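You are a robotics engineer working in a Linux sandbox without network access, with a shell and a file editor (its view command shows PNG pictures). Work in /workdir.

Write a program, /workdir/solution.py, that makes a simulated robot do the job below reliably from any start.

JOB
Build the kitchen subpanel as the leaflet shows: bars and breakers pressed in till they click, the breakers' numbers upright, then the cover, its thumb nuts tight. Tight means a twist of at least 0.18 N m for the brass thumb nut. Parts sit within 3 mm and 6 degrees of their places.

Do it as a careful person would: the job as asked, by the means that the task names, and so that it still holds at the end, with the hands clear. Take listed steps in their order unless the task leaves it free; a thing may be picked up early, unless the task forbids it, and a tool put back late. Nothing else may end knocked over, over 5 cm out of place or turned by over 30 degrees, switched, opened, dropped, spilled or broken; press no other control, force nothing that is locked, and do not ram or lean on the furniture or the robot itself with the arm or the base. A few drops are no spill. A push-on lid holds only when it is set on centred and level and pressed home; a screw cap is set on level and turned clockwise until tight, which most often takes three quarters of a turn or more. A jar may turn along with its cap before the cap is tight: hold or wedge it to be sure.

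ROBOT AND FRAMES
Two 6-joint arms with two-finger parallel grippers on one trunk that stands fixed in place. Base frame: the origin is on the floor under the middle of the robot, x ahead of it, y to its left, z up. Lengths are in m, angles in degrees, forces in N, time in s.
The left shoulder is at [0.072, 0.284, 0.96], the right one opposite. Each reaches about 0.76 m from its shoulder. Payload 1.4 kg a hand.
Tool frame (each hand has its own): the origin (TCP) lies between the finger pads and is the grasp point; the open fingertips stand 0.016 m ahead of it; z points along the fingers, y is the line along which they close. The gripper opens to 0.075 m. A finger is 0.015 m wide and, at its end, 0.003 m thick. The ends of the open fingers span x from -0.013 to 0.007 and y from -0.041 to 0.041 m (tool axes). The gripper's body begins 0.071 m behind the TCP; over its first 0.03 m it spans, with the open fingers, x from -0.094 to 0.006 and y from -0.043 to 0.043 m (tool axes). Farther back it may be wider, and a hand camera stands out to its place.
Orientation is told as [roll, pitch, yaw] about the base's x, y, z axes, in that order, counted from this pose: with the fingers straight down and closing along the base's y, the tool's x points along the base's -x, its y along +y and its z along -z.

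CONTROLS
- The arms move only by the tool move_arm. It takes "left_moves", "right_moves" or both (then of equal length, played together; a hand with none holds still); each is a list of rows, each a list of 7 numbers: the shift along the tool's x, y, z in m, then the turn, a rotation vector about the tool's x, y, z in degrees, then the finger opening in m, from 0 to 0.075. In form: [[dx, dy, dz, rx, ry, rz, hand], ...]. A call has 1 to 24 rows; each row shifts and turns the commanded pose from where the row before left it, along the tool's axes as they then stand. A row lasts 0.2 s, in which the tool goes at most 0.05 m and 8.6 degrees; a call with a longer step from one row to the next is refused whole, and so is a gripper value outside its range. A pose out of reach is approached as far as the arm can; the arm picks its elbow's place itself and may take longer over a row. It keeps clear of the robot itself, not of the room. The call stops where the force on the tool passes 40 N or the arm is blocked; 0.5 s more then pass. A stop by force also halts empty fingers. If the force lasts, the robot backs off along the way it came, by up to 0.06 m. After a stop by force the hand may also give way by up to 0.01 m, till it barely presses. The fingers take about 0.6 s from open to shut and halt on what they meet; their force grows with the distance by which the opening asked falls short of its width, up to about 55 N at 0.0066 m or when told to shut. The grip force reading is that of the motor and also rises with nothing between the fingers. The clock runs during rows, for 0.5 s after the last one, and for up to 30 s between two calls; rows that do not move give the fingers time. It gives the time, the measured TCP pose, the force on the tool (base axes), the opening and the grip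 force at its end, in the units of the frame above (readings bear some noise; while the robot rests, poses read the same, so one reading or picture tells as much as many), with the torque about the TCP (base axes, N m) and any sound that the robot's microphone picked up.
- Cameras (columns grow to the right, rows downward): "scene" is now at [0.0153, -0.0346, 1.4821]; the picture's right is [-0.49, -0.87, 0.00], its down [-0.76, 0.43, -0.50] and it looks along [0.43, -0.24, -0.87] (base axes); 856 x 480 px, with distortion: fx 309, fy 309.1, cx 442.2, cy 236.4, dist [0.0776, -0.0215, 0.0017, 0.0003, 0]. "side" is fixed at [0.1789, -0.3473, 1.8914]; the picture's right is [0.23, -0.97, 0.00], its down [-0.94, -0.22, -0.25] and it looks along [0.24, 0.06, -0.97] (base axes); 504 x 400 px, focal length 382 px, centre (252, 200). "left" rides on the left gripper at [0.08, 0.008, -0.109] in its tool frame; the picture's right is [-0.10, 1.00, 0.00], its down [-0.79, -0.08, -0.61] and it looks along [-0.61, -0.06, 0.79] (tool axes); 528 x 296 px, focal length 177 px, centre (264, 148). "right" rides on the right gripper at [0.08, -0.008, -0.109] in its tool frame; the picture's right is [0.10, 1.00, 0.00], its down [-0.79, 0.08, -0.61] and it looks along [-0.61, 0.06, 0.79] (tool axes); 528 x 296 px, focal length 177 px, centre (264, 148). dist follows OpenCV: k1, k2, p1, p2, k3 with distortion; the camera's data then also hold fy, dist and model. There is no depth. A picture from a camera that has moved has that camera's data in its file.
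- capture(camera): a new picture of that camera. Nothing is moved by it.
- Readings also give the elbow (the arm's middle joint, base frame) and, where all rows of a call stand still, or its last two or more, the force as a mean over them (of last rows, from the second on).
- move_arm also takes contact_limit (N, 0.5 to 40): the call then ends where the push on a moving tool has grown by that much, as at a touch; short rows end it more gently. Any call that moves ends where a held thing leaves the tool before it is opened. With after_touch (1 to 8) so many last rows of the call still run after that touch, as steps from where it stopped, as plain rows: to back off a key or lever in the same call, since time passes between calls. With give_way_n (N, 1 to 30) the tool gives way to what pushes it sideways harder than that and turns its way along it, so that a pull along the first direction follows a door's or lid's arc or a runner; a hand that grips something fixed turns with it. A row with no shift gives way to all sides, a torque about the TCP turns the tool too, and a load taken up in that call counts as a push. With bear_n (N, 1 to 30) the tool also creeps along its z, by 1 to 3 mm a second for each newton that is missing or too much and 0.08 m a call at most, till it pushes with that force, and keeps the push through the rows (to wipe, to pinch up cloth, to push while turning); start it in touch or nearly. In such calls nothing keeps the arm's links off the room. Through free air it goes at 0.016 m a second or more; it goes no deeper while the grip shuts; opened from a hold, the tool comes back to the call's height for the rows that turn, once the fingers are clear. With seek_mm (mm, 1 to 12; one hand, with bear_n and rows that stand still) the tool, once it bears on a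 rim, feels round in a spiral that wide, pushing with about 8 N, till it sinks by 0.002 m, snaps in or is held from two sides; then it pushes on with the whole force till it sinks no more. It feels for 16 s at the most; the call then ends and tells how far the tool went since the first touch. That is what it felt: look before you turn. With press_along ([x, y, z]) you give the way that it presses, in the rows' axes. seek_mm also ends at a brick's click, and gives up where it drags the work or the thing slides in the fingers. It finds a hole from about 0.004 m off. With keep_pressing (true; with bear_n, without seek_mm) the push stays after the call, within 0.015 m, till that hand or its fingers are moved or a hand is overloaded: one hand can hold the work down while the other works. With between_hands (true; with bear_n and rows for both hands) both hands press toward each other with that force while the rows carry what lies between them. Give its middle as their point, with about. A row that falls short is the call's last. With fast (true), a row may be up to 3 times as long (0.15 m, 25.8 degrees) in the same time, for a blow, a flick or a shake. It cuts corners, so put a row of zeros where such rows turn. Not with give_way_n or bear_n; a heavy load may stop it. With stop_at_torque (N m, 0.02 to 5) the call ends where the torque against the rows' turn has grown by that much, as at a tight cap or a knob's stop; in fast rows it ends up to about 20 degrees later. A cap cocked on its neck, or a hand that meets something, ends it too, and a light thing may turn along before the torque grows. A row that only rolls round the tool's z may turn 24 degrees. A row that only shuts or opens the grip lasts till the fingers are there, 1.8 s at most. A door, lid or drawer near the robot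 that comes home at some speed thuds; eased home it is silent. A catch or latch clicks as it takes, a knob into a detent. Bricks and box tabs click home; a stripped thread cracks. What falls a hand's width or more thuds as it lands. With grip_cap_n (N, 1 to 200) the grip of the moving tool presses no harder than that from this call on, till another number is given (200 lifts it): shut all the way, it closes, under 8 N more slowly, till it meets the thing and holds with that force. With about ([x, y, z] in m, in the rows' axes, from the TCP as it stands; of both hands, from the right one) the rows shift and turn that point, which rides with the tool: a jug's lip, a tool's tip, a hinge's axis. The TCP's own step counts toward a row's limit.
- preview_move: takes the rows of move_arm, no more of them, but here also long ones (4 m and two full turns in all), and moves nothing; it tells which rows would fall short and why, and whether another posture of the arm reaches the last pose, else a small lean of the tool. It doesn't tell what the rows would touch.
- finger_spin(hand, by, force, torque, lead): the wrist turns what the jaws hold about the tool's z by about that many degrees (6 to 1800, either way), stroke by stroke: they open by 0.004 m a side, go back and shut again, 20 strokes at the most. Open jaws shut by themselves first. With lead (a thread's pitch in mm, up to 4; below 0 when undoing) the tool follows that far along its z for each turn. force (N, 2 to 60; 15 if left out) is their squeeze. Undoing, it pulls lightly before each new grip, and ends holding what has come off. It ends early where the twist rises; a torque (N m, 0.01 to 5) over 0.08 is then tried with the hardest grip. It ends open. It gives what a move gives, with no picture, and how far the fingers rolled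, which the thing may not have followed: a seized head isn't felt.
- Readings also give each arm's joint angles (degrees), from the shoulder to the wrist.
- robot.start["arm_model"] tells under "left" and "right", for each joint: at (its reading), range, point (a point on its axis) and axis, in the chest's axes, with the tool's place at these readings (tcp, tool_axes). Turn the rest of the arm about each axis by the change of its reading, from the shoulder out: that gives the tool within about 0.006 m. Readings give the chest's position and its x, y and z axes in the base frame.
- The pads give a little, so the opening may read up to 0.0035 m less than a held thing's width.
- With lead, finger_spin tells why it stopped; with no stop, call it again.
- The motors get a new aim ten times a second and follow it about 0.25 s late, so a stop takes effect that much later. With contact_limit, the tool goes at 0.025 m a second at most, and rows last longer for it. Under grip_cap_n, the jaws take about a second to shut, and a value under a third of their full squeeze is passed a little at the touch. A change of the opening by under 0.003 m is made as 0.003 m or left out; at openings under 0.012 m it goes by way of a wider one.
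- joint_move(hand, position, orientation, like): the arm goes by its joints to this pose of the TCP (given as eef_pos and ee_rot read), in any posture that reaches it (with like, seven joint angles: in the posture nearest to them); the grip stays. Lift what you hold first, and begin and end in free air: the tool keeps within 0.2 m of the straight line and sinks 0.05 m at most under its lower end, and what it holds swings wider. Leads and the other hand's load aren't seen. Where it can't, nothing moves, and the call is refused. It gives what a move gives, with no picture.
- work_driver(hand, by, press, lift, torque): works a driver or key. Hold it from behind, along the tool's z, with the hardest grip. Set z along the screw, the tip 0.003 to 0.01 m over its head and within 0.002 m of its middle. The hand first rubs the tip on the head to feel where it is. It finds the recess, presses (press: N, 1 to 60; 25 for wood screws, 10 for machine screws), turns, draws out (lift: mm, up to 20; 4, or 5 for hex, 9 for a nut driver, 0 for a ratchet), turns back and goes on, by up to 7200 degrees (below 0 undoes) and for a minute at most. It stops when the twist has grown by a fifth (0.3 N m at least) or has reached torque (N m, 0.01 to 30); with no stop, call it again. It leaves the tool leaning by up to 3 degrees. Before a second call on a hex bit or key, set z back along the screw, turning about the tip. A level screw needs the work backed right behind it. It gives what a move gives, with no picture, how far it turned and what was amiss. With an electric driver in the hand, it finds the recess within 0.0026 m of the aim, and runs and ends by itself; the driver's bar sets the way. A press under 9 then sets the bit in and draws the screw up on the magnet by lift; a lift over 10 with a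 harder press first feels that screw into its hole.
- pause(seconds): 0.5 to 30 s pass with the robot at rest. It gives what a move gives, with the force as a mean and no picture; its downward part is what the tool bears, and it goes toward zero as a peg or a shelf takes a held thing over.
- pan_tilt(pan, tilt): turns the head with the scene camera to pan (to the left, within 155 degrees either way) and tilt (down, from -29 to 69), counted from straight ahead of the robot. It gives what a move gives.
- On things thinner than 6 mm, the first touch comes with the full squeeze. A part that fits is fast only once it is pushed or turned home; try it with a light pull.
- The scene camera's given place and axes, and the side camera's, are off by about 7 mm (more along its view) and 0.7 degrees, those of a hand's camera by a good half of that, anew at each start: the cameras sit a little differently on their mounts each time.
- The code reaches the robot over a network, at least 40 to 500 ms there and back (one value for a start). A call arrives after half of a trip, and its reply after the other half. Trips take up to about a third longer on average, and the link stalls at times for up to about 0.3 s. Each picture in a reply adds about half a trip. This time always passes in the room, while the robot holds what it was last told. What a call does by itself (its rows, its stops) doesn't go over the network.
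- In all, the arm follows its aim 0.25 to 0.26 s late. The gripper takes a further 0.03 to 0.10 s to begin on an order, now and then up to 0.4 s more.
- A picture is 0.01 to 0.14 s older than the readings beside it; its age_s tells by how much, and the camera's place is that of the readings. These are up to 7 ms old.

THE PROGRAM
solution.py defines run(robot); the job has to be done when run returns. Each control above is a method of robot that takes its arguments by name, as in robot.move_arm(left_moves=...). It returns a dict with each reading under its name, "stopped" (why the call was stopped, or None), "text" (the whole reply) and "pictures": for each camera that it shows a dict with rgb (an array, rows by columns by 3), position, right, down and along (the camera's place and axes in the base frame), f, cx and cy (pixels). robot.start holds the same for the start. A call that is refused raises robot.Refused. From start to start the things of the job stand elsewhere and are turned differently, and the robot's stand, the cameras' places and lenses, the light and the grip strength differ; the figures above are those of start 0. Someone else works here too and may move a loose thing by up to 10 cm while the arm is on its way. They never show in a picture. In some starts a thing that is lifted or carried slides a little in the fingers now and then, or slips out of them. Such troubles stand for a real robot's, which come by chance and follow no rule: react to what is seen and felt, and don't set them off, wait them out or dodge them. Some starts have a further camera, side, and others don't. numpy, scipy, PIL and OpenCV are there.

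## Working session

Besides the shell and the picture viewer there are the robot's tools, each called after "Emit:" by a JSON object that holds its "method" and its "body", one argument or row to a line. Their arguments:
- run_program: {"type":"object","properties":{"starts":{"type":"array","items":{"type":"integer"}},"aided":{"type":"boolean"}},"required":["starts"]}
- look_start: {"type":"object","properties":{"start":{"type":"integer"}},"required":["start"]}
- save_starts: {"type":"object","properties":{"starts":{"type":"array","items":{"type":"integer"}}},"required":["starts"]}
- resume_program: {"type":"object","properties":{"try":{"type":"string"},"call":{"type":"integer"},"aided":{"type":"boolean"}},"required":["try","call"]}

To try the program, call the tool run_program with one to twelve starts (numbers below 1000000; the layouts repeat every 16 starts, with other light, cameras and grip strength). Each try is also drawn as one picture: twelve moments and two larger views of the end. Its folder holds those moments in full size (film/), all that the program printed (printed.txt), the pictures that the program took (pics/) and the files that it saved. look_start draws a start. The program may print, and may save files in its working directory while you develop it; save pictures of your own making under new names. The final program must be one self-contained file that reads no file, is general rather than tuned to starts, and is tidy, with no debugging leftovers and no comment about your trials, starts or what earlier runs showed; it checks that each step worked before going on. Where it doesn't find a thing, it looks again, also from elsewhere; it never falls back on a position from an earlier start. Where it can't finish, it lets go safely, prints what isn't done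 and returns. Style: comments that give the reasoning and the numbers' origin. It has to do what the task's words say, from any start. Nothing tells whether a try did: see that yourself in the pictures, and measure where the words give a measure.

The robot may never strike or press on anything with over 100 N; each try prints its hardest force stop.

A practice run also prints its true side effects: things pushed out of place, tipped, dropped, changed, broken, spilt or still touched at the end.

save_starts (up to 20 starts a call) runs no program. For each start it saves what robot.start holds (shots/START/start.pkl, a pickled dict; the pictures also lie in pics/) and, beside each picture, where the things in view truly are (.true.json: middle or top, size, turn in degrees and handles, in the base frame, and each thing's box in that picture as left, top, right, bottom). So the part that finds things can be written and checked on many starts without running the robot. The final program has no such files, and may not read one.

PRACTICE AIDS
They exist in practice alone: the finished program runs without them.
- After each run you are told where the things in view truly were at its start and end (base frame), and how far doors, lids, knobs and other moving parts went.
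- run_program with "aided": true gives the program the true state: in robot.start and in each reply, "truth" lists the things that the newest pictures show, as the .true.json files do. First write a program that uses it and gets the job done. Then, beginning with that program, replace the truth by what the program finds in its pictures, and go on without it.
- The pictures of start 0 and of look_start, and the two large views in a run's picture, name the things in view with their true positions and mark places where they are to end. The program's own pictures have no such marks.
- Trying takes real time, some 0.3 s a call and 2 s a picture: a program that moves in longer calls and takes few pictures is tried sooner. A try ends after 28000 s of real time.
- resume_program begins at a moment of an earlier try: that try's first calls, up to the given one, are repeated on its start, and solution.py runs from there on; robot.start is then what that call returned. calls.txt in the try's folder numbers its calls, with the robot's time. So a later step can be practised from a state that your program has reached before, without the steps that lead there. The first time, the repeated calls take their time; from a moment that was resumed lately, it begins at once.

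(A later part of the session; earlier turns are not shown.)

```bash
cd /workdir && cat src/arm.py src/room.py
```

```text
from parts import *

# Joint 1 has this much slack between motor and link.
SLACK = rad([0.15, 0, 0, 0, 0, 0])
# The joints' stiffness (N m a radian), from pressing on the bench, and how far each may jump when it breaks loose.
STIFFNESS, JUMP = np.array([85, 80, 80, 11.5, 11.5, 11]), rad([0.08, 0.3, 0.3, 0.1, 0.1, 0.1])
SUBSETS = np.indices((2,) * 6).reshape(6, -1).T.astype(bool)


def friction(q):
    """How far friction holds each joint behind its command. That of joints 2 and 4 grows with the weight they bear."""
    fore, hand = q[1] + q[2], q[1] + q[2] + q[3]
    load = 0.98 * np.sin(q[1]) + 0.54 * np.cos(fore) + 0.13 * np.sin(fore) - 0.19 * np.sin(hand)
    return rad([0.16, 0.12 + 0.5 * abs(load), 0.38, 0.17 + 0.3 * abs(np.sin(hand)), 0.35, 0.3])


class Setback(Exception):
    """A step did not go as meant; what is held has to be put down, and the bench looked at anew."""


class Stopped(Setback):
    """The robot ended a move early."""


class Listener:
    """The robot, with a count of the latches that hold: each snaps as it takes and pops as it lets go."""

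    def __init__(self, robot):
        self.robot, self.start, self.Refused, self.latched = robot, robot.start, robot.Refused, 0

    def __getattr__(self, control):
        def call(**arguments):
            reply = getattr(self.robot, control)(**arguments)
            self.latched += str(reply.get("heard")).count("snap") - str(reply.get("heard")).count("pop")
            return reply
        return call


class Arm:
    """One arm: turns its readings into true poses, and true poses into rows of move_arm."""

    def __init__(self, robot, hand):
        self.robot, self.hand, self.mount = robot, hand, mount(hand)
        # Unknown and learnt from pictures: six joint offsets and the shift of the arm's base.
        self.bias, self.doubt = np.zeros(9), np.diag(np.r_[rad([2.0] * 6), [0.015] * 3] ** 2)
        self.fix, self.play = np.eye(4), np.zeros(6)
        self.load = 0.0  # the opening at which the fingers hold something
        self.wound = np.zeros(6)  # what the command has been moved on by without the tool following
        self.read = self.aim = reading(robot.start, hand)
        self.take(robot.start)
        self.opening = min(self.width, 0.075)

    def take(self, reply):
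        read = reading(reply, self.hand)
        self.play = np.clip(self.play + read - self.read, -SLACK, SLACK)
        self.read, self.reply, self.width = read, reply, reply[self.hand + "_gripper_width"]
        self.force = np.array(reply.get(self.hand + "_mean force", reply[self.hand + "_ft_force"]))

    def joints(self):
        return self.read - self.play + self.bias[:6]

    def place(self, joints):
        return self.fix @ pose(self.bias[6:]) @ forward(self.hand, joints)

    def tool(self):
        return self.place(self.joints())

    def solve(self, T):
        return inverse(self.hand, inv(self.fix @ pose(self.bias[6:])) @ T)

    def picture(self):
        cam = Camera(self.robot, self.hand)
        cam.T = self.tool() @ self.mount
        hide_gripper(cam, self.mount, self.width)
        return cam

    def learn(self, eye, spread):
        """Kalman update of the bias from a camera pose that a picture of the box gave."""
        def expected(bias):
            return pose(bias[6:]) @ forward(self.hand, self.read - self.play + bias[:6]) @ self.mount

        def gap(A, B):
            return np.r_[(inv(A) @ B)[:3, 3], logm(A[:3, :3].T @ B[:3, :3])]

        T = expected(self.bias)
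        J = np.array([gap(T, expected(self.bias + 1e-5 * e)) / 1e-5 for e in np.eye(9)]).T
        # What constant offsets don't explain: about 1 mm and 0.2 degrees.
        S = J @ self.doubt @ J.T + spread + np.diag(np.r_[[0.001] * 3, rad([0.2] * 3)] ** 2)
        K = self.doubt @ J.T @ np.linalg.inv(S)
        self.bias, self.doubt = self.bias + K @ gap(T, eye), self.doubt - K @ S @ K.T

    def believe(self, eye):
        """Takes a camera pose seen in a picture as the truth for the moves close by."""
        fix = eye @ inv(self.tool() @ self.mount) @ self.fix
        # Rebuilt from its angles, since rounding errors would grow from picture to picture.
        self.fix = pose(fix[:3, 3], expm(logm(fix[:3, :3])))

    def rows(self, joints, shift, turn):
        """How many rows of this shift (m) and turn (degrees) each step between the joint angles takes."""
        T = forward(self.hand, joints)
        D = inv(T[:-1]) @ T[1:]
        return np.maximum(np.linalg.norm(D[:, :3, 3], axis=1) / shift, np.linalg.norm(logm(D[:, :3, :3]), axis=1) / rad(turn))

    def follow(self, joints, speed=0.2, touch=False, bend=0.0, turning=37, **options):
        """Runs through true joint angles at this speed (m/s) and turning (degrees/s) at most.

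        With touch, the way may end against something."""
        way = np.array([self.joints()] + list(joints))
        fine = np.concatenate([way[:1]] + [np.linspace(a, b, 25)[1:] for a, b in zip(way, way[1:])])
        # Near full stretch a short step of the tool is a long one of the elbow, which then overshoots.
        elbow = np.abs(np.diff(fine[:, 2])) / rad(5 if touch else 9)
        rows = np.r_[0, np.cumsum(np.maximum(self.rows(fine, 0.2 * speed, 0.2 * turning), elbow) + 1e-9)]
        marks = np.linspace(0, rows[-1], int(rows[-1]) + 2)
        way = np.stack([np.interp(marks, rows, column) for column in fine.T], 1)
        # Each moving joint is led by its friction and slack; one that is to stay keeps its command, if that is in bounds.
        lead, aims, band = np.zeros(6), [self.aim], friction(self.read)
        for k in range(1, len(way)):
            step = way[min(k + 1, len(way) - 1)] - way[k - 1]
            lead = np.where(np.abs(step) > rad(0.06), np.sign(step), lead)
            stay = self.read + np.clip(self.aim - self.read, -band, band) + way[k] - way[0]
            aims.append(bend + np.where(lead == 0, stay, way[k] - self.bias[:6] + lead * (friction(way[k]) + SLACK)))
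        self.drive(aims, lead, touch, **options)
        self.wound = np.zeros(6)

    def drive(self, aims, lead, touch=False, **options):
        """Runs the aims, and then works out where the command stands: it drifts by about 0.3 mm per root of mm moved."""
        before = self.read
        self.command(aims, **options)
        band, moved = friction(self.read), self.read - before
        # In free air each joint is inside its friction band, and one that has moved as it was led is near the edge.
        lag = np.clip(aims[-1] - self.read, -band, band)
        lag += 0.6 * (moved * lead > rad(0.12)) * (lead * band - lag)
        self.aim = aims[-1] if touch else self.read + lag
        self.wound = self.wound + aims[-1] - self.aim

    def command(self, aims, shift=0.048, **options):
        """Sends joint aims as rows, split to stay within this shift and within what move_arm takes (0.05 m, 8.6 degrees)."""
        pieces = self.rows(np.array(aims), shift, 8.3).astype(int) + 1
        T = forward(self.hand, np.concatenate([aims[:1]] + [np.linspace(a, b, n + 1)[1:] for a, b, n in zip(aims, aims[1:], pieces)]))
        self.send([[*D[:3, 3], *np.degrees(logm(D[:3, :3])), self.opening] for D in inv(T[:-1]) @ T[1:]], **options)

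    def send(self, moves, **options):
        for k in range(0, len(moves), 24):
            self.take(self.robot.move_arm(**{self.hand + "_moves": np.array(moves[k:k + 24], float).tolist()}, **options))
            stop = self.reply["stopped"] or next((key for key in self.reply if "out of reach" in key), None)
            if stop:
                self.aim = self.read
                raise Stopped(stop)
            if self.width < self.load - 0.004:
                raise Setback("the fingers lost their hold")

    def line(self, *poses, speed=0.1, touch=False, bend=0.0):
        """Moves the tool along straight lines through true poses."""
        steps, start = [], self.tool()
        for T in poses:
            shift, turn = T[:3, 3] - start[:3, 3], logm(start[:3, :3].T @ T[:3, :3])
            n = int(max(np.linalg.norm(shift) / 0.01, np.linalg.norm(turn) / rad(4))) + 1
            steps += [pose(start[:3, 3] + shift * k / n, start[:3, :3] @ expm(turn * k / n)) for k in range(1, n + 1)]
            start = T
        self.follow(self.solve(np.array(steps))[0], speed, touch, bend)

    def nudge(self, J, want):
        """One short move by want, to which the joints add J per radian. Returns what it was expected to bring.

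        Turning a joint round takes its command through the friction band, and that way adds drift. So of all subsets
        of the joints the one with the least expected miss moves."""
        band, shifts, best = friction(self.read), jacobian(self.hand, self.read)[:3], (np.inf,)
        for subset in SUBSETS[1:]:
            A = J * subset
            step = np.linalg.solve(A.T @ A + 1e-4 * np.eye(6), A.T @ want)
            lead = np.sign(step) * subset
            extra = subset * (lead * (band + SLACK) - self.play - self.aim + self.read)
            cost = ((J @ step - want) ** 2).sum() + 2e-4 * min(np.linalg.norm(shifts @ (step + extra)), 0.02)
            cost += ((0.2 * J * extra) ** 2 + (A * JUMP) ** 2).sum()
            if cost < best[0]:
                best = cost, step, extra, lead
        self.drive(np.linspace(self.aim, self.aim + best[1] + best[2], 3), best[3])
        return J @ best[1]

    def settle(self, T, within, about, height=0.25, turn=0.04, tries=4):
        """Short moves till a point of the tool is where it would be at T. Returns the miss that is left.

        Joint 2 has by far the most friction, so a miss along its arc counts only by the factor height, a turn by turn."""
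        J, weights = jacobian(self.hand, self.joints(), about), np.diag([1, 1, height, turn, turn, turn])
        weights[:2, 2] = -J[:2, 1] / J[2, 1]
        if tries and np.linalg.norm(weights @ offset(self.tool(), T, about)) > 0.008:
            self.line(T)
        miss = weights @ offset(self.tool(), T, about)
        for _ in range(tries):
            if np.linalg.norm(miss) < within:
                break
            before, expected = miss, self.nudge(weights @ J, miss)
            miss = weights @ offset(self.tool(), T, about)
            if (before - miss) @ expected > 0.35 * expected @ expected:
                self.wound = np.zeros(6)
            elif (np.abs(self.wound) > 2 * friction(self.read) + rad(0.3)).any():
                # More than friction holds the arm back: it touches something.
                self.aim = self.aim + self.wound
                self.relax()
                break
        return np.linalg.norm(miss)

    def over(self, T, height, about):
        """The pose from which joint 2 alone lowers a point of the tool by this height to where it is at T."""
        joints = self.solve(T)[0]
        joints[1] += height / jacobian(self.hand, joints, about)[2, 1]
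        return self.place(joints)

    def bend(self, force, about):
        """How far the command has to lie beyond the joints for a point of the tool to bear with this force."""
        return np.asarray(force, float) @ jacobian(self.hand, self.joints(), about)[:3] / STIFFNESS

    def lower(self, T, about):
        """Sinks by joint 2 alone till a point of the tool is as low as at T, or bears on something. Returns the readings due.

        It isn't known how much of its friction band the command has yet to cross, so no step is longer than the way left."""
        lever, band, arm_moves = jacobian(self.hand, self.joints(), about)[2, 1], friction(self.read)[1], False
        for _ in range(5):
            left, aim = offset(self.tool(), T, about)[2] / lever, self.aim.copy()
            if left < rad(0.1):
                break
            aim[1] += left
            self.command([self.aim, aim, aim], 0.006)
            share = 1 - offset(self.tool(), T, about)[2] / lever / left
            stuck, arm_moves = arm_moves and share < 0.4, arm_moves or share * left > rad(0.15)
            if arm_moves:
                aim[1] = self.read[1] + band if share > 0.6 else max(aim[1], self.read[1] + band)
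            self.aim = aim
            if stuck or aim[1] > self.read[1] + 3 * band:
                break
        return self.read + np.eye(6)[1] * offset(self.tool(), T, about)[2] / lever

    def towards(self, T, about, free):
        """The tool's pose after those shifts of a point and turns (base axes) towards pose T for which free is 1."""
        miss, point = offset(self.tool(), T, about) * free, apply(self.tool(), about)
        return pose(point + miss[:3], expm(miss[3:])) @ pose(-point) @ self.tool()

    def slide(self, poses, about, free):
        """Moves on in touch through the poses. Each step adds all that is missing to the command, which makes up for rubbing."""
        for T in poses:
            aim = self.aim + self.solve(self.towards(T, about, free))[0] - self.joints()
            self.command([self.aim, aim], 0.004)
            self.aim = aim

    def push(self, forces, about, joints, speed=0.05):
        """Sets the command off from these joint readings so that a point of the tool bears with each of the forces in turn."""
        aims = list(joints + self.bend(np.atleast_2d(forces), about) + friction(joints) * np.eye(6)[1])
        self.command([self.aim] + aims + aims[-1:] * 2, 0.2 * speed)
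        self.aim = aims[-1]

    def relax(self):
        """Takes the command back to where the tool is, so that it doesn't spring when it comes free."""
        band = friction(self.read) / 2
        self.drive([self.aim, self.read + np.clip(self.aim - self.read, -band, band)], np.zeros(6), True)
        self.wound = np.zeros(6)

    def grip(self, opening, **options):
        self.opening, self.load = float(np.clip(opening, 0, 0.075)), 0.0
        self.send([[0] * 6 + [self.opening]], **options)
from arm import *

BENCH = 0.73
# What stands round the box on the bench, as keep-out volumes in the box's frame: the shelf with its leaflets and posts,
# the bottle, the tap, the cartons.
FURNISHINGS = [block("bench", (200, 450), 950, (88, 450)), block("bench", (200, 250), (-265, -220), (0, 90)),
               block("bench", (200, 250), (355, 400), (0, 90)), block("bench", (-80, -40), (-520, -480), (0, 74)),
               block("bench", (-100, 20), (-700, -580), (0, 20)), block("bench", (-70, 160), (-670, -610), (0, 175)),
               block("bench", (-170, 85), (465, 530), (0, 28))]
BENCH_FRONT = -0.245
# The robot's own platform and mast, in the base frame.
TRUNK = [block("bench", (-200, 165), 430, (0, 950)), block("bench", (-100, 50), 50, (950, 1600))]
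BOX_SOLID = frame("steel", 100, 150, (0, RIM), 3) + [block("steel", 80, 135, (0, 27.5))] + [
    b for x, y in STUDS for b in (block("steel", (x - 15, x + 15), (y - 15, y + 15), (RIM - 2, RIM)), disc("tin", x, y, 3, (RIM, STUD_TIP)))]


def gripper_balls():
    """Balls that fill the shut gripper: x, y, z, radius (tool frame), and the share of the opening by which each moves."""
    balls = []
    for z in np.array([14.6, 11, 7, 1, -7, -16, -27, -40, -53]) / 1000:
        x1, thick = (np.interp(-z, -FINGER[:, 0], FINGER[:, k]) for k in (2, 3))
        # What a finger touches things with is its convex hull, whose back edge runs straight from tip to root.
        x0, r = np.interp(-z, (-0.016, 0.052), (-0.006, -0.092)), thick / 2
        for side in (-1, 1):
            xs = np.linspace(x0 + 1.4 * r, x1 - r, int((x1 - x0 - thick) / max(0.009, 1.7 * r)) + 2)
            balls += [(x, side * r, z, r, side / 2) for x in xs]
            balls += [(x0 + 0.004, side * y, z, 0.0025, side / 2) for y in (0.0025, thick - 0.0025) if r > 0.004]
    # The body, its motor, the wrist and the camera on its stick, each with 3 mm to spare: they are placed less exactly.
    balls += [(x, y, -0.086, 0.019, 0) for x in (-0.079, -0.056, -0.032, -0.009) for y in (-0.028, 0, 0.028)]
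    balls += [(x, y, z, 0.007, 0) for x in (-0.091, 0.003) for y in (-0.041, 0.041) for z in (-0.074, -0.098)]
    balls += [(-CRANK, 0, -0.125, 0.04, 0), (-CRANK, 0, -HAND, 0.043, 0), (0.08, 0, -0.112, 0.025, 0),
              (0.048, 0, -0.12, 0.018, 0), (0.015, 0, -0.12, 0.018, 0)]
    return np.array(balls)


GRIPPER = gripper_balls()


def hand_balls(opening):
    """The gripper's balls (x, y, z, radius) at this opening, or at each of several."""
    return GRIPPER[:, :4] + np.multiply.outer(opening, GRIPPER[:, 4:] * (0, 1, 0, 0))


def hand_gap(T, opening, solids):
    """The least gap between the gripper and the solids, for each of the tool poses."""
    return clearance(apply(T, hand_balls(opening)[..., :3]), GRIPPER[:, 3], solids)


def up(T, height):
    return pose((0, 0, height)) @ T


def back(T, distance):
    return T @ pose((0, 0, -distance))


def lattice(low, high, step):
    """Points that fill a block, its faces included, at most a step apart."""
    return np.stack(np.meshgrid(*[np.linspace(a, b, int((b - a) / step) + 2) for a, b in zip(low, high)]), -1).reshape(-1, 3)


def clearance(P, radii, solids, most=0.03):
    """Per row of P (rows, balls, 3): the least gap between its balls and the solids, given as (blocks, pose)."""
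    flat, r = P.reshape(-1, 3).astype(np.float32), np.tile(radii.astype(np.float32), len(P))
    gap = np.full(len(flat), most, np.float32)
    x, y, z = (np.ascontiguousarray(flat[:, k]) for k in range(3))
    sole, wide = z - r - most, radii.max() + most
    for blocks, T in solids:
        lo, hi = np.array([b[0] for b in blocks]), np.array([b[1] for b in blocks])
        mid, half = apply(T, (lo.min(0) + hi.max(0)) / 2), np.abs(T[:3, :3]) @ (hi.max(0) - lo.min(0)) / 2
        near = np.nonzero((sole < mid[2] + half[2]) & (np.abs(y - np.float32(mid[1])) < half[1] + wide))[0]
        near = near[np.abs(x[near] - mid[0]) < half[0] + r[near] + most]
        if len(near):
            Q = apply(inv(T), flat[near]).T.astype(np.float32)
            least = gap[near] + r[near]
            for a, b in zip(lo.astype(np.float32), hi.astype(np.float32)):
                d = np.maximum(a[:, None] - Q, Q - b[:, None])
                least = np.minimum(least, np.sqrt((np.maximum(d, 0) ** 2).sum(0)) + np.minimum(d.max(0), 0))
            gap[near] = least - r[near]
    return gap.reshape(P.shape[:2]).min(1)


def link_balls(arm, joints):
    """Centres of balls of 0.04 m round the forearm and the wrist's first link."""
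    frames = chain(arm.hand, joints)
    elbow, knuckle, wrist = (frames[k][..., :3, 3] + arm.bias[6:] for k in (2, 3, 4))
    return np.stack([elbow, (elbow + knuckle) / 2, (elbow + 3 * knuckle) / 4, knuckle, (knuckle + wrist) / 2], -2)


def strain(joints, spare, care=1.0):
    """A cost for postures near a joint's end or at full stretch; infinite where the arm can't work with that much care."""
    margin = np.minimum(joints - LOW, HIGH - joints).min(-1)
    cost = np.maximum(1 - margin / rad(15), 0) ** 2 + 2 * np.maximum(1 - spare / 0.045, 0) ** 2 + 8 * np.maximum(1 - spare / 0.016, 0) ** 2
    return np.where((margin > care * rad(4)) & (spare > care * 0.005) & (np.abs(joints[..., 0]) < rad(80)), cost, np.inf)


def route(arm, start, goal, solids, balls):
    """Joint waypoints from the start to the goal that keep the balls (tool frame) and the links clear, or None."""
    def survey_way(way):
        """Along joint angles: the gaps, and how far the balls have gone."""
        P = apply(arm.place(way), balls[:, :3])
        gap = np.minimum(clearance(P, balls[:, 3], solids), clearance(link_balls(arm, way), np.full(5, 0.04), solids))
        return gap, np.r_[0, np.cumsum(np.linalg.norm(np.diff(P, axis=0), axis=2).max(1))]

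    def toll(gap, wanted, least):
        """25 mm of room are wanted, since the arm trails its command; near its ends a way may be as tight as they are."""
        return 200 * np.maximum(np.minimum(wanted, 0.025) - gap, 0) + 2000 * np.maximum(min(least, 0.008) - 0.001 - gap, 0)

    def exits(q):
        """Straight ways out from a posture, each with its least cost: up, towards the arm's base, and back along the fingers."""
        T, inward, lengths = arm.place(q), -np.array([np.cos(q[0]), np.sin(q[0]), 0]), np.arange(0, 0.26, 0.0125)
        found = [(0.0, 0.0, [q])]
        for way in (np.array([0, 0, 1]), inward + (0, 0, 1), inward + (0, 0, 0.2), -T[:3, 2]):
            poses = pose(np.outer(lengths, way / np.linalg.norm(way))) @ T
            # The way is drawn in where it is beyond the reach, and the hand tilts where the wrist ends.
            for _ in range(3):
                poses = pose(np.outer(np.maximum(np.minimum(0.02, lengths / 4) - arm.solve(poses)[1], 0), inward)) @ poses
            joints = np.clip(arm.solve(poses)[0], np.minimum(LOW + rad(4), q), np.maximum(HIGH - rad(4), q))
            gap, gone = survey_way(joints)
            tolls = np.maximum.accumulate(toll(gap, gap[0] + 0.2 * gone, gap[0]))
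            found += [(5 * gone[k] + tolls[k], 5 * gone[k], list(joints[:k + 1:2])) for k in (2, 4, 6, 10, 14, 20)]
        return found

    outs, ins, best = exits(start), exits(goal), (np.inf, None)
    pairs = [(max(a[0] + b[1], a[1] + b[0]), a[1] + b[1], a[2] + b[2][::-1]) for a in outs for b in ins]
    for least, length, marks in sorted(pairs, key=lambda pair: pair[0])[:200]:
        if least >= best[0] - 0.1:
            break
        gap, gone = survey_way(np.concatenate([np.linspace(p, q, int(np.abs(q - p).max() / 0.03) + 2) for p, q in zip(marks, marks[1:])]))
        cost = length + toll(gap, np.minimum(gap[0] + 0.2 * gone, gap[-1] + 0.2 * (gone[-1] - gone)), min(gap[0], gap[-1])).max()
        if cost < best[0] and gap.min() > min(gap[0], gap[-1], 0) - 0.003:
            best = cost, marks[1:]
    return best[1]
```

```bash
cd /workdir && cat src/search.py task2.py
```

```text
from cell import *

BENCH_TOP = [block("bench", (1000 * BENCH_FRONT, 215), (-660, 600), (-1, 0))]
# The cartons are masked with 15 mm to spare: a yellow one's edge would pass for brass.
CLUTTER = FURNISHINGS + [(FURNISHINGS[-1][0] - 0.015, FURNISHINGS[-1][1] + 0.015)]
FAR = 9.0


def head_picture(cell, pan):
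    for arm in cell.arms:
        cell.park(arm)
    cell.robot.pan_tilt(pan=float(pan), tilt=52)
    cam = Camera(cell.robot, "scene")
    for arm in cell.arms:
        joints = chain(arm.hand, arm.joints())
        links = np.concatenate([np.linspace(a[:3, 3], b[:3, 3], 5) for a, b in zip(joints, joints[1:])])
        cover_up(cam.hidden, cam, [([block("body", 60, 60, 60)], pose(p)) for p in links])
    return cam


def find_box(cell):
    """Finds the box by its copper and its edges. Its pose as the head camera gives it anchors all that follows."""
    look, rng = Look(BOX, "copper"), np.random.default_rng(0)
    for pan in (-5, -30, 20, -15, 10):
        cam = head_picture(cell, pan)
        P = cam.on_plane(np.stack(np.meshgrid(np.arange(cam.w), np.arange(cam.h)), -1), BENCH)
        cam.free = FAR * (1 - cam.hidden) * (np.abs(P[..., 0] - 0.58) < 0.33) * (np.abs(P[..., 1]) < 0.75)
        # Wherever the robot stands, the strip 0.4 to 0.64 m ahead of it is mostly bare bench.
        weigh_colours(cam, bench_colour(cam.image[(np.abs(P[..., 0] - 0.52) < 0.12) & (np.abs(P[..., 1]) < 0.9)]))
        seeds = look.seeds([cam], [np.eye(4)], 12000, rng)
        seeds = seeds[seeds[:, 0, 0] > 0.85]
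        if len(seeds):
            rough = look.climb([cam], seeds, rng)[0][0]
            root = diagonal(np.zeros((6, 0)), np.diag([0.008, 0.008, 0.004, 0.003, 0.003, 0.04]))
            fit = max((Fit(cam, [(BOX, pose(shift) @ rough)], [0], [0], root, BENCH)
                       for shift in ((0, 0, 0), (0, 0.012, 0), (0, -0.012, 0), (-0.008, 0, 0))), key=lambda f: f.share[0])
            if fit.share[0] > 0.45:
                T = fit.things[0][1]
                cell.box = pose((*T[:2, 3], BENCH), rot(2, logm(T[:3, :3])[2]))
                cam.T = cell.box @ inv(T) @ cam.T
                return cam
    return None


def head_view(cell, turn):
    """A picture from the head, turned by so many degrees from the box, with the camera's pose corrected by the box."""
    cam = head_picture(cell, np.degrees(np.arctan2(cell.box[1, 3], cell.box[0, 3])) + turn)
    shapes, things = cell.scene()
    Fit(cam, shapes, [k for k, t in enumerate(things) if t is None or t.home], [], loose(0.005, 0.5), BENCH)
    return cam


def hand_view(cell, arm, target, eye):
    """A picture from a hand; target and eye are in the box's frame."""
    joints = cell.viewpoint(arm, apply(cell.box, target), apply(cell.box, eye))
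    if joints is None:
        return []
    cell.travel(arm, joints)
    cam = arm.picture()
    cell.locate(arm, cam)
    return [cam]


def claim(cell, cam, *without):
    """Frees those pixels of a picture for the search that show bench top, or parts other than those known."""
    first = cam.bench is None
    if first:
        cam.bench = cover_up(np.zeros_like(cam.hidden), cam, [(BENCH_TOP, cell.box)]) * (1 - cam.hidden)
        cam.bench *= 1 - cover_up(np.zeros_like(cam.hidden), cam, [(CLUTTER + [block("steel", 103, 153, (0, RIM))], cell.box)])
    known = [([(lo - 0.002, hi + 0.002) for lo, hi, *_ in t.kind.blocks], t.T) for t in cell.things if t.T is not None and t not in without and t is not cell.held]
    cam.free, cam.explained = FAR * cam.bench * (1 - cover_up(np.zeros_like(cam.hidden), cam, known)), np.zeros_like(cam.hidden)
    if first:
        # A picture with little bench in it goes by the last one of its camera that had enough.
        if np.count_nonzero(cam.free) > 6000:
            cell.bench_colours[cam.name] = bench_colour(cam.image[cam.free > 0])
        weigh_colours(cam, cell.bench_colours.get(cam.name, COLOURS[0, 0]))


def explain(cam, shapes, v, u):
    """For these pixels: the depth of the scene of known things, and the odds of the paint that it has there."""
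    depth, paint, up, _ = cast(cam.T[:3, 3], cam.rays(np.c_[u, v]), shapes, BENCH)
    # Bench in deep shade looks like a side of it.
    return depth, np.maximum(cam.odds[v, u, 2 * paint + (up < 0.5)], np.where(paint == 0, cam.odds[v, u, 1], -100)) / 100


def claim_all(cell, cam, thing):
    """Frees for the search also what lies in or on the box and the known things."""
    claim(cell, cam, thing)
    shapes = [s for s, t in zip(*cell.scene()) if t is not thing]
    empty = np.zeros_like(cam.hidden)
    mask = cover_up(empty.copy(), cam, [(BENCH_TOP, cell.box)]) * (1 - cover_up(empty, cam, [(CLUTTER, cell.box)])) * (1 - cam.hidden)
    for v, u in np.array_split(np.array(np.nonzero(mask)), 24, 1):
        depth, odds = explain(cam, shapes, v, u)
        cam.free[v, u], cam.explained[v, u] = depth + 0.002, np.maximum(odds, 0)
    # The known things' outlines are uncertain by a pixel.
    cam.explained = cv2.dilate(cam.explained, np.ones((2, 2)))


def detect(cell, cams, thing, near=None, within=0.15, askew=False):
    """The best-supported poses for a thing, the best first: resting on the bench, or with askew tilted and up to 8 cm higher."""
    look, rests, rng = look_of(thing.name), thing.kind.rests, np.random.default_rng(0)
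    for cam in cams:
        (claim_all if askew else claim)(cell, cam, thing)
    if askew:
        tilts = Rotation.from_rotvec(rng.normal(size=(3000, 3)) * rng.uniform(0, 0.5, (3000, 1))).as_matrix()
        rests = pose(rng.uniform(0, 0.08, (3000, 1)) * (0, 0, 1), tilts) @ rng.choice(rests, 3000)
    seeds = look.seeds(cams, rests, 15000 if askew else 3000, rng)
    if near is not None:
        seeds = seeds[np.linalg.norm(apply(seeds, look.middle[None])[:, 0] - near, axis=1) < within]
    # No thing stands inside another: its core, 8 mm in from each face, has to be clear of them all.
    core = look.middle + np.maximum(thing.kind.size / 2 - 0.008, 0) * (np.indices((3, 3, 3)).reshape(3, -1).T - 1)
    seeds = seeds[clearance(apply(seeds, core), np.zeros(len(core)), cell.solids(thing)[1:]) > -0.008 * askew]
    if near is None:
        for name, middle in cell.phantoms:
            seeds = seeds[(name != thing.name) | (np.linalg.norm(apply(seeds, look.middle[None])[:, 0] - middle, axis=1) > 0.025)]
    if not len(seeds):
        return []
    poses, scores, agreements = look.climb(cams, seeds, rng)
    for keep in (24, 6) if askew else ():
        seeds = np.concatenate([poses, seeds])
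        poses, scores, agreements = look.climb(cams, seeds, rng, keep, (0, 0, 0))
    return list(poses[(agreements > (0.1 if askew else 0.2)) & (scores > 0.6 * scores[0])])


def weigh_poses(cell, arm, cam, thing, poses):
    """Draws the scene pixel by pixel with the thing at each pose.

    Returns per pose: by how much it beats the scene without the thing, per pixel of it, and the number of those pixels."""
    mask = cover_up(np.zeros_like(cam.hidden), cam, [([(thing.shape.low, thing.shape.high)], T) for T in poses]) * (1 - cam.hidden)
    step = int(mask.sum() / 4000) + 1
    v, u = np.argwhere(mask)[::step].T
    behind, without = explain(cam, [s for s, t in zip(*cell.scene(cam, arm)) if t is not thing], v, u)
    rows = []
    for T in poses:
        dist, paint, up, which = cast(cam.T[:3, 3], cam.rays(np.c_[u, v]), [(thing.shape, T)], BENCH)
        front = (which == 0) & (dist < behind)
        rows.append((step * (cam.odds[v, u, 2 * paint + (up < 0.5)] / 100 - without)[front].sum(), step * front.sum()))
    return np.array(rows, float).T


def judge(cell, arm, cam, thing, poses, shift=0.004, turn=4):
    """Fits a thing's edges to a picture from each of the poses.

    Returns the fitted poses, their merits, and whether the picture bears each out by both colours and edges."""
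    old, found, shares = thing.T, [], np.zeros(len(poses))
    for k, thing.T in enumerate(poses):
        shares[k] = cell.refit(arm, cam, thing, shift, turn, 0 if thing.resting else turn + 1).share.max()
        found.append(thing.T)
    thing.T = old
    gains, areas = weigh_poses(cell, arm, cam, thing, found)
    cell.last_judge = gains / (areas + 1), areas, shares  #dev
    return np.array(found), gains / (areas.max() + 1) + shares, (areas > 150) & (shares > 0.3) & (gains / (areas + 1) + 2 * shares > 1.1)


def lookalikes(thing, poses, cam):
    """The poses and those that colours hardly tell from them: a breaker with its ends swapped, a lying bar rolled over."""
    kind, eye, found = thing.kind, cam.T[:3, 3], list(poses)
    for T in poses:
        if "breaker" in thing.name:
            found.append(T @ pose(R=rot(2, np.pi)))
        elif "bar" in thing.name and kind.resting(T) and kind.rest(T) < 3:
            # Each shows its upper face at the same place in the picture.
            ray = apply(T, kind.middle) * (1, 1, 2) - (0, 0, BENCH) - eye
            for rest in kind.rests[:3]:
                top = eye + ray * (BENCH + 2 * apply(rest, kind.middle)[2] - eye[2]) / ray[2]
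                found.append(pose((*top[:2], BENCH), rot(2, np.arctan2(-T[0, 1], T[1, 1]))) @ rest)
    found, distinct = np.array(found), []
    middles = apply(found, kind.middle[None])[:, 0]
    for k, T in enumerate(found):
        if not (kind.alike(found[distinct], T) & (np.linalg.norm(middles[distinct] - middles[k], axis=1) < 0.004)).any():
            distinct.append(k)
    return found[distinct]


def decide(thing, poses, merits):
    """The number of the best pose. One view may not show which way a thing lies, so what earlier ones showed counts too."""
    merits = merits + (0 if thing.T is None else thing.lead * thing.kind.alike(poses, thing.T))
    best = merits.argmax()
    thing.lead = min(merits[best] - merits[~thing.kind.alike(poses, poses[best])].max(initial=-9), 0.1 if thing.T is None else 0.25)
    return best


def examine(cell, arm, cam, thing, reach=0.02):
    """Sets a thing's pose by a close picture, seeking it within this reach. Returns whether it is there."""
    claim(cell, cam, thing)
    poses = lookalikes(thing, [thing.T] + detect(cell, [cam], thing, thing.middle, reach)[:4], cam)
    poses, merits, borne = judge(cell, arm, cam, thing, poses)
    k = decide(thing, poses, merits)
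    note("examine", thing.name, *[fmt(v, 2) for v in cell.last_judge[::2]], fmt(cell.last_judge[1][k], 0), k, borne[k], fmt(six(inv(thing.T) @ poses[k]), 0), "lead %.2f" % thing.lead)  #dev
    show(cell, cam, [poses[k]], thing)  #dev
    thing.T = poses[k] if borne[k] else thing.T
    return borne[k]


def confirm(cell, cams, thing, poses):
    """The best of the poses at the first place where one of the three pictures that show most of it bears that out; or None."""
    while poses:
        middles = apply(np.array(poses), thing.kind.middle[None])[:, 0]
        near = np.linalg.norm(middles - middles[0], axis=1) < 0.03
        shown = np.array([look_of(thing.name).score([cam], poses[0][None])[1][0] for cam in cams])
        rivals = lookalikes(thing, np.array(poses)[near], cams[shown.argmax()])
        verdicts = [judge(cell, None, cams[k], thing, rivals) for k in np.argsort(-shown)[:3] if shown[k]]
        best = decide(thing, rivals, sum((merits for _, merits, _ in verdicts), np.zeros(len(rivals))))
        for found, _, borne in verdicts:
            if borne[best]:
                return found[best]
        poses = list(np.array(poses)[~near])
    return None


def refit_held(cell, arm, cam):
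    """Finds the held thing's pose in the fingers. Returns the share of its edges that were found.

    Between flat pads it stays within a millimetre or two of where it was gripped, unless its weight has drawn it down."""
    thing, rng, tool = cell.held, np.random.default_rng(0), cam.T @ inv(arm.mount)
    shapes, things = cell.scene(cam, arm)
    k, gripped = things.index(thing), tool @ inv(cell.anchor)
    claim(cell, cam)
    cam.free = FAR * (1 - cam.hidden)
    downs = np.linspace(cell.down, -tool[2, :3], 9) * (1, 0, 1)
    downs /= np.linalg.norm(downs, axis=1, keepdims=True)
    shifts = (rot(1, rng.normal(size=1500) * 0.1) @ rng.choice(downs, 1500)[..., None])[..., 0] * rng.uniform(0.005, 0.035, (1500, 1))
    slides = tool @ pose(PAD + shifts, rot(1, rng.normal(size=1500) * 0.05)) @ pose(-PAD) @ inv(cell.anchor)
    # A bar's screws repeat every 10 mm, so it may have been gripped that far from where it seemed to be.
    firm = [gripped @ pose((0, y, 0)) for y in (0, 0.01, -0.01)[:3 if "bar" in thing.name and abs(cell.anchor[1, 1]) < 0.5 else 1]]
    starts = firm + [tool @ inv(cell.grasp)] * cell.slid + list(foremost(slides, look_of(thing.name).score([cam], slides)[0], 3, 0.006))
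    poses, shares, doubts = [], [], []
    for n, T in enumerate(starts):
        grasp, shapes[k] = inv(T) @ tool, (thing.shape, T)
        # Blur makes a thing look nearer or farther, so along the line of sight a picture hardly outweighs the pose at the grip.
        ray = (cam.T[:3, 3] - apply(T, thing.kind.middle)) @ T[:3, :3]
        slide = 0.0016 * (np.eye(3) - 0.5 * np.outer(ray, ray) / (ray @ ray)) if n < len(firm) else 0.003 * np.eye(3)
        turn = grasp[:3, :3] * rad([0.7, 3, 0.7])
        root = np.block([[slide @ grasp[:3, :3] * (1, 0.25, 1), np.cross(apply(grasp, PAD), turn.T).T], [np.zeros((3, 3)), turn]])
        fit = Fit(cam, shapes, [k], [k], diagonal(np.zeros((6, 0)), root), BENCH)
        moved = inv(tool) @ fit.things[k][1] @ cell.anchor
        shift = (apply(moved, PAD) - PAD) * (1, 0, 1)
        along = (downs @ shift).max()
        doubt = 2 * logm(moved[:3, :3])[1] ** 2
        if n < len(firm):
            doubt += 0.08 * bool(n) + 0.02 * (np.linalg.solve(root, fit.x[6:])[:3] ** 2).sum()
        else:
            doubt += 0.15 if along > 0.003 and np.sqrt(shift @ shift - along ** 2 + 1e-12) < 0.002 + 0.2 * along else np.inf
        poses.append(fit.things[k][1]), shares.append(fit.share[k]), doubts.append(doubt)
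    gains, areas = weigh_poses(cell, arm, cam, thing, poses)
    best = (gains / (areas.max() + 1) + shares - doubts).argmax()
    cell.last_held = (gains / (areas.max() + 1), np.array(shares), np.array(doubts), [inv(tool) @ T for T in poses], best)  #dev
    cell.grasp, cell.slid = inv(poses[best]) @ tool, int(best >= len(firm))
    if not cell.slid:
        cell.anchor = inv(firm[best]) @ tool
    return shares[best]


def survey_views(cell):
    """Pictures of the whole bench, in sets, each from other places than the one before."""
    left, right = cell.arms
    for shift in (0, 0.06, -0.05):
        cams = [head_view(cell, -18 + 250 * shift)]
        for arm, spots in ((left, ((0.14, 0.05), (-0.17, 0))), (right, ((0.14, -0.1), (0.08, -0.33), (-0.12, -0.42), (-0.16, -0.2)))):
            for x, y in spots:
                cams += hand_view(cell, arm, (x, y + shift, 0), (x - 0.03, y + 2 * shift, 0.26))
        yield cams


def find_missing(cell, cams, guess=False):
    """Looks in the pictures for each thing whose pose isn't known. One that has strayed may also lie askew or in the box.

    With guess, the likeliest pose will do where the pictures bear none out."""
    for thing in cell.things:
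        if thing.T is None:
            poses = detect(cell, cams, thing)[:4]
            T = confirm(cell, cams, thing, poses)
            if T is None and thing.strayed:
                askew = detect(cell, cams, thing, askew=True)[:4]
                T, poses = confirm(cell, cams, thing, askew), poses + askew
            if thing.strayed or T is None: note("find", thing.name, T is not None, len(poses), fmt(six(inv(cell.box) @ (poses[0] if T is None else T)), 0) if poses else "")  #dev
            thing.T = poses[0] if T is None and guess and poses else T
            for cam in cams[-1:] if thing.strayed and thing.T is not None else (): show(cell, cam, [thing.T], thing)  #dev
    return all(thing.T is not None for thing in cell.things)


def survey(cell, cams=()):
    """Looks over the bench till all things are found."""
    cams = list(cams)
    for k, more in enumerate(survey_views(cell)):
        cams = cams[-12:] + more
        if find_missing(cell, cams, k > 0):
            break


def look_again(cell, arm, thing, centre):
    """Finds a thing that is not where it was: first from above that place, then over the whole bench."""
    thing.T, thing.strayed, cams, (x, y, _) = None, True, [], apply(inv(cell.box), centre)
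    for dx, dy in ((-0.03, 0), (-0.08, 0.1), (-0.08, -0.1)):
        cams += hand_view(cell, arm, (x, y, 0), (x + dx, y + dy, 0.27))
    find_missing(cell, cams)
    if thing.T is None:
        survey(cell, cams)
from task import *
BB=box_blocks()
def alight(cell,cam,thing,T):
    points=thing.shape.points[::3]
    ray=apply(T,thing.kind.middle)-cam.T[:3,3]
    poses=pose(np.outer(np.arange(-0.04,0.04,0.0015),ray/np.linalg.norm(ray)))@T
    solids=cell.solids(thing);solids[1]=(BB,cell.box)
    touch=clearance(apply(poses,points),np.zeros(len(points)),solids,0.003)<-0.0005
    return poses[(touch[1:]&~touch[:-1]).argmax()+1] if (touch[1:]&~touch[:-1]).any() else T
def grope(cell,arm,cam,thing,poses):
    kind=thing.kind;best=(-9,None,None)
    long=kind.size.argmax()
    for k in range(3):
        found,merits,borne=judge(cell,arm,cam,thing,[alight(cell,cam,thing,T) for T in poses],0.004,6)
        merits=cell.last_judge[0]*.5+cell.last_judge[2]*2 if MODE else merits
        n=merits.argmax();best=max(best,(merits[n],found[n],'m %.2f s %.2f'%(cell.last_judge[0][n],cell.last_judge[2][n])),key=lambda b:b[0])
        T=best[1];mid=apply(T,kind.middle)
        print(err(cell,thing,T,e),best[2],end=' | ')
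        poses=[T]+[pose(mid,expm(rad(a)*ax))@pose(-mid)@T for ax,s in ((T[:3,long],20),(np.array([0,0,1.]),10)) for a in (s,-s)]+[found[np.argsort(-merits)[1]]]
if __name__=='__main__':
  MODE=int(sys.argv[1])
  for run,n,blob,e in cases():
    C,arm,cam=load(blob,e);t=[t for t in C.things if t.name=='ground bar'][0];C.locate(arm,cam);t0=time.time()
    poses=detect(C,[cam],t,t.middle,0.04,askew=True)
    print(run[-3:],n,len(poses),end=' ')
    T=t.T;mid=t.middle
    poses+=[pose(mid,expm(rad(a)*T[:3,1]))@pose(-mid)@T for a in (0,30,-30,65,-65)]
    grope(C,arm,cam,t,poses)
    print('%.1fs'%(time.time()-t0))
```

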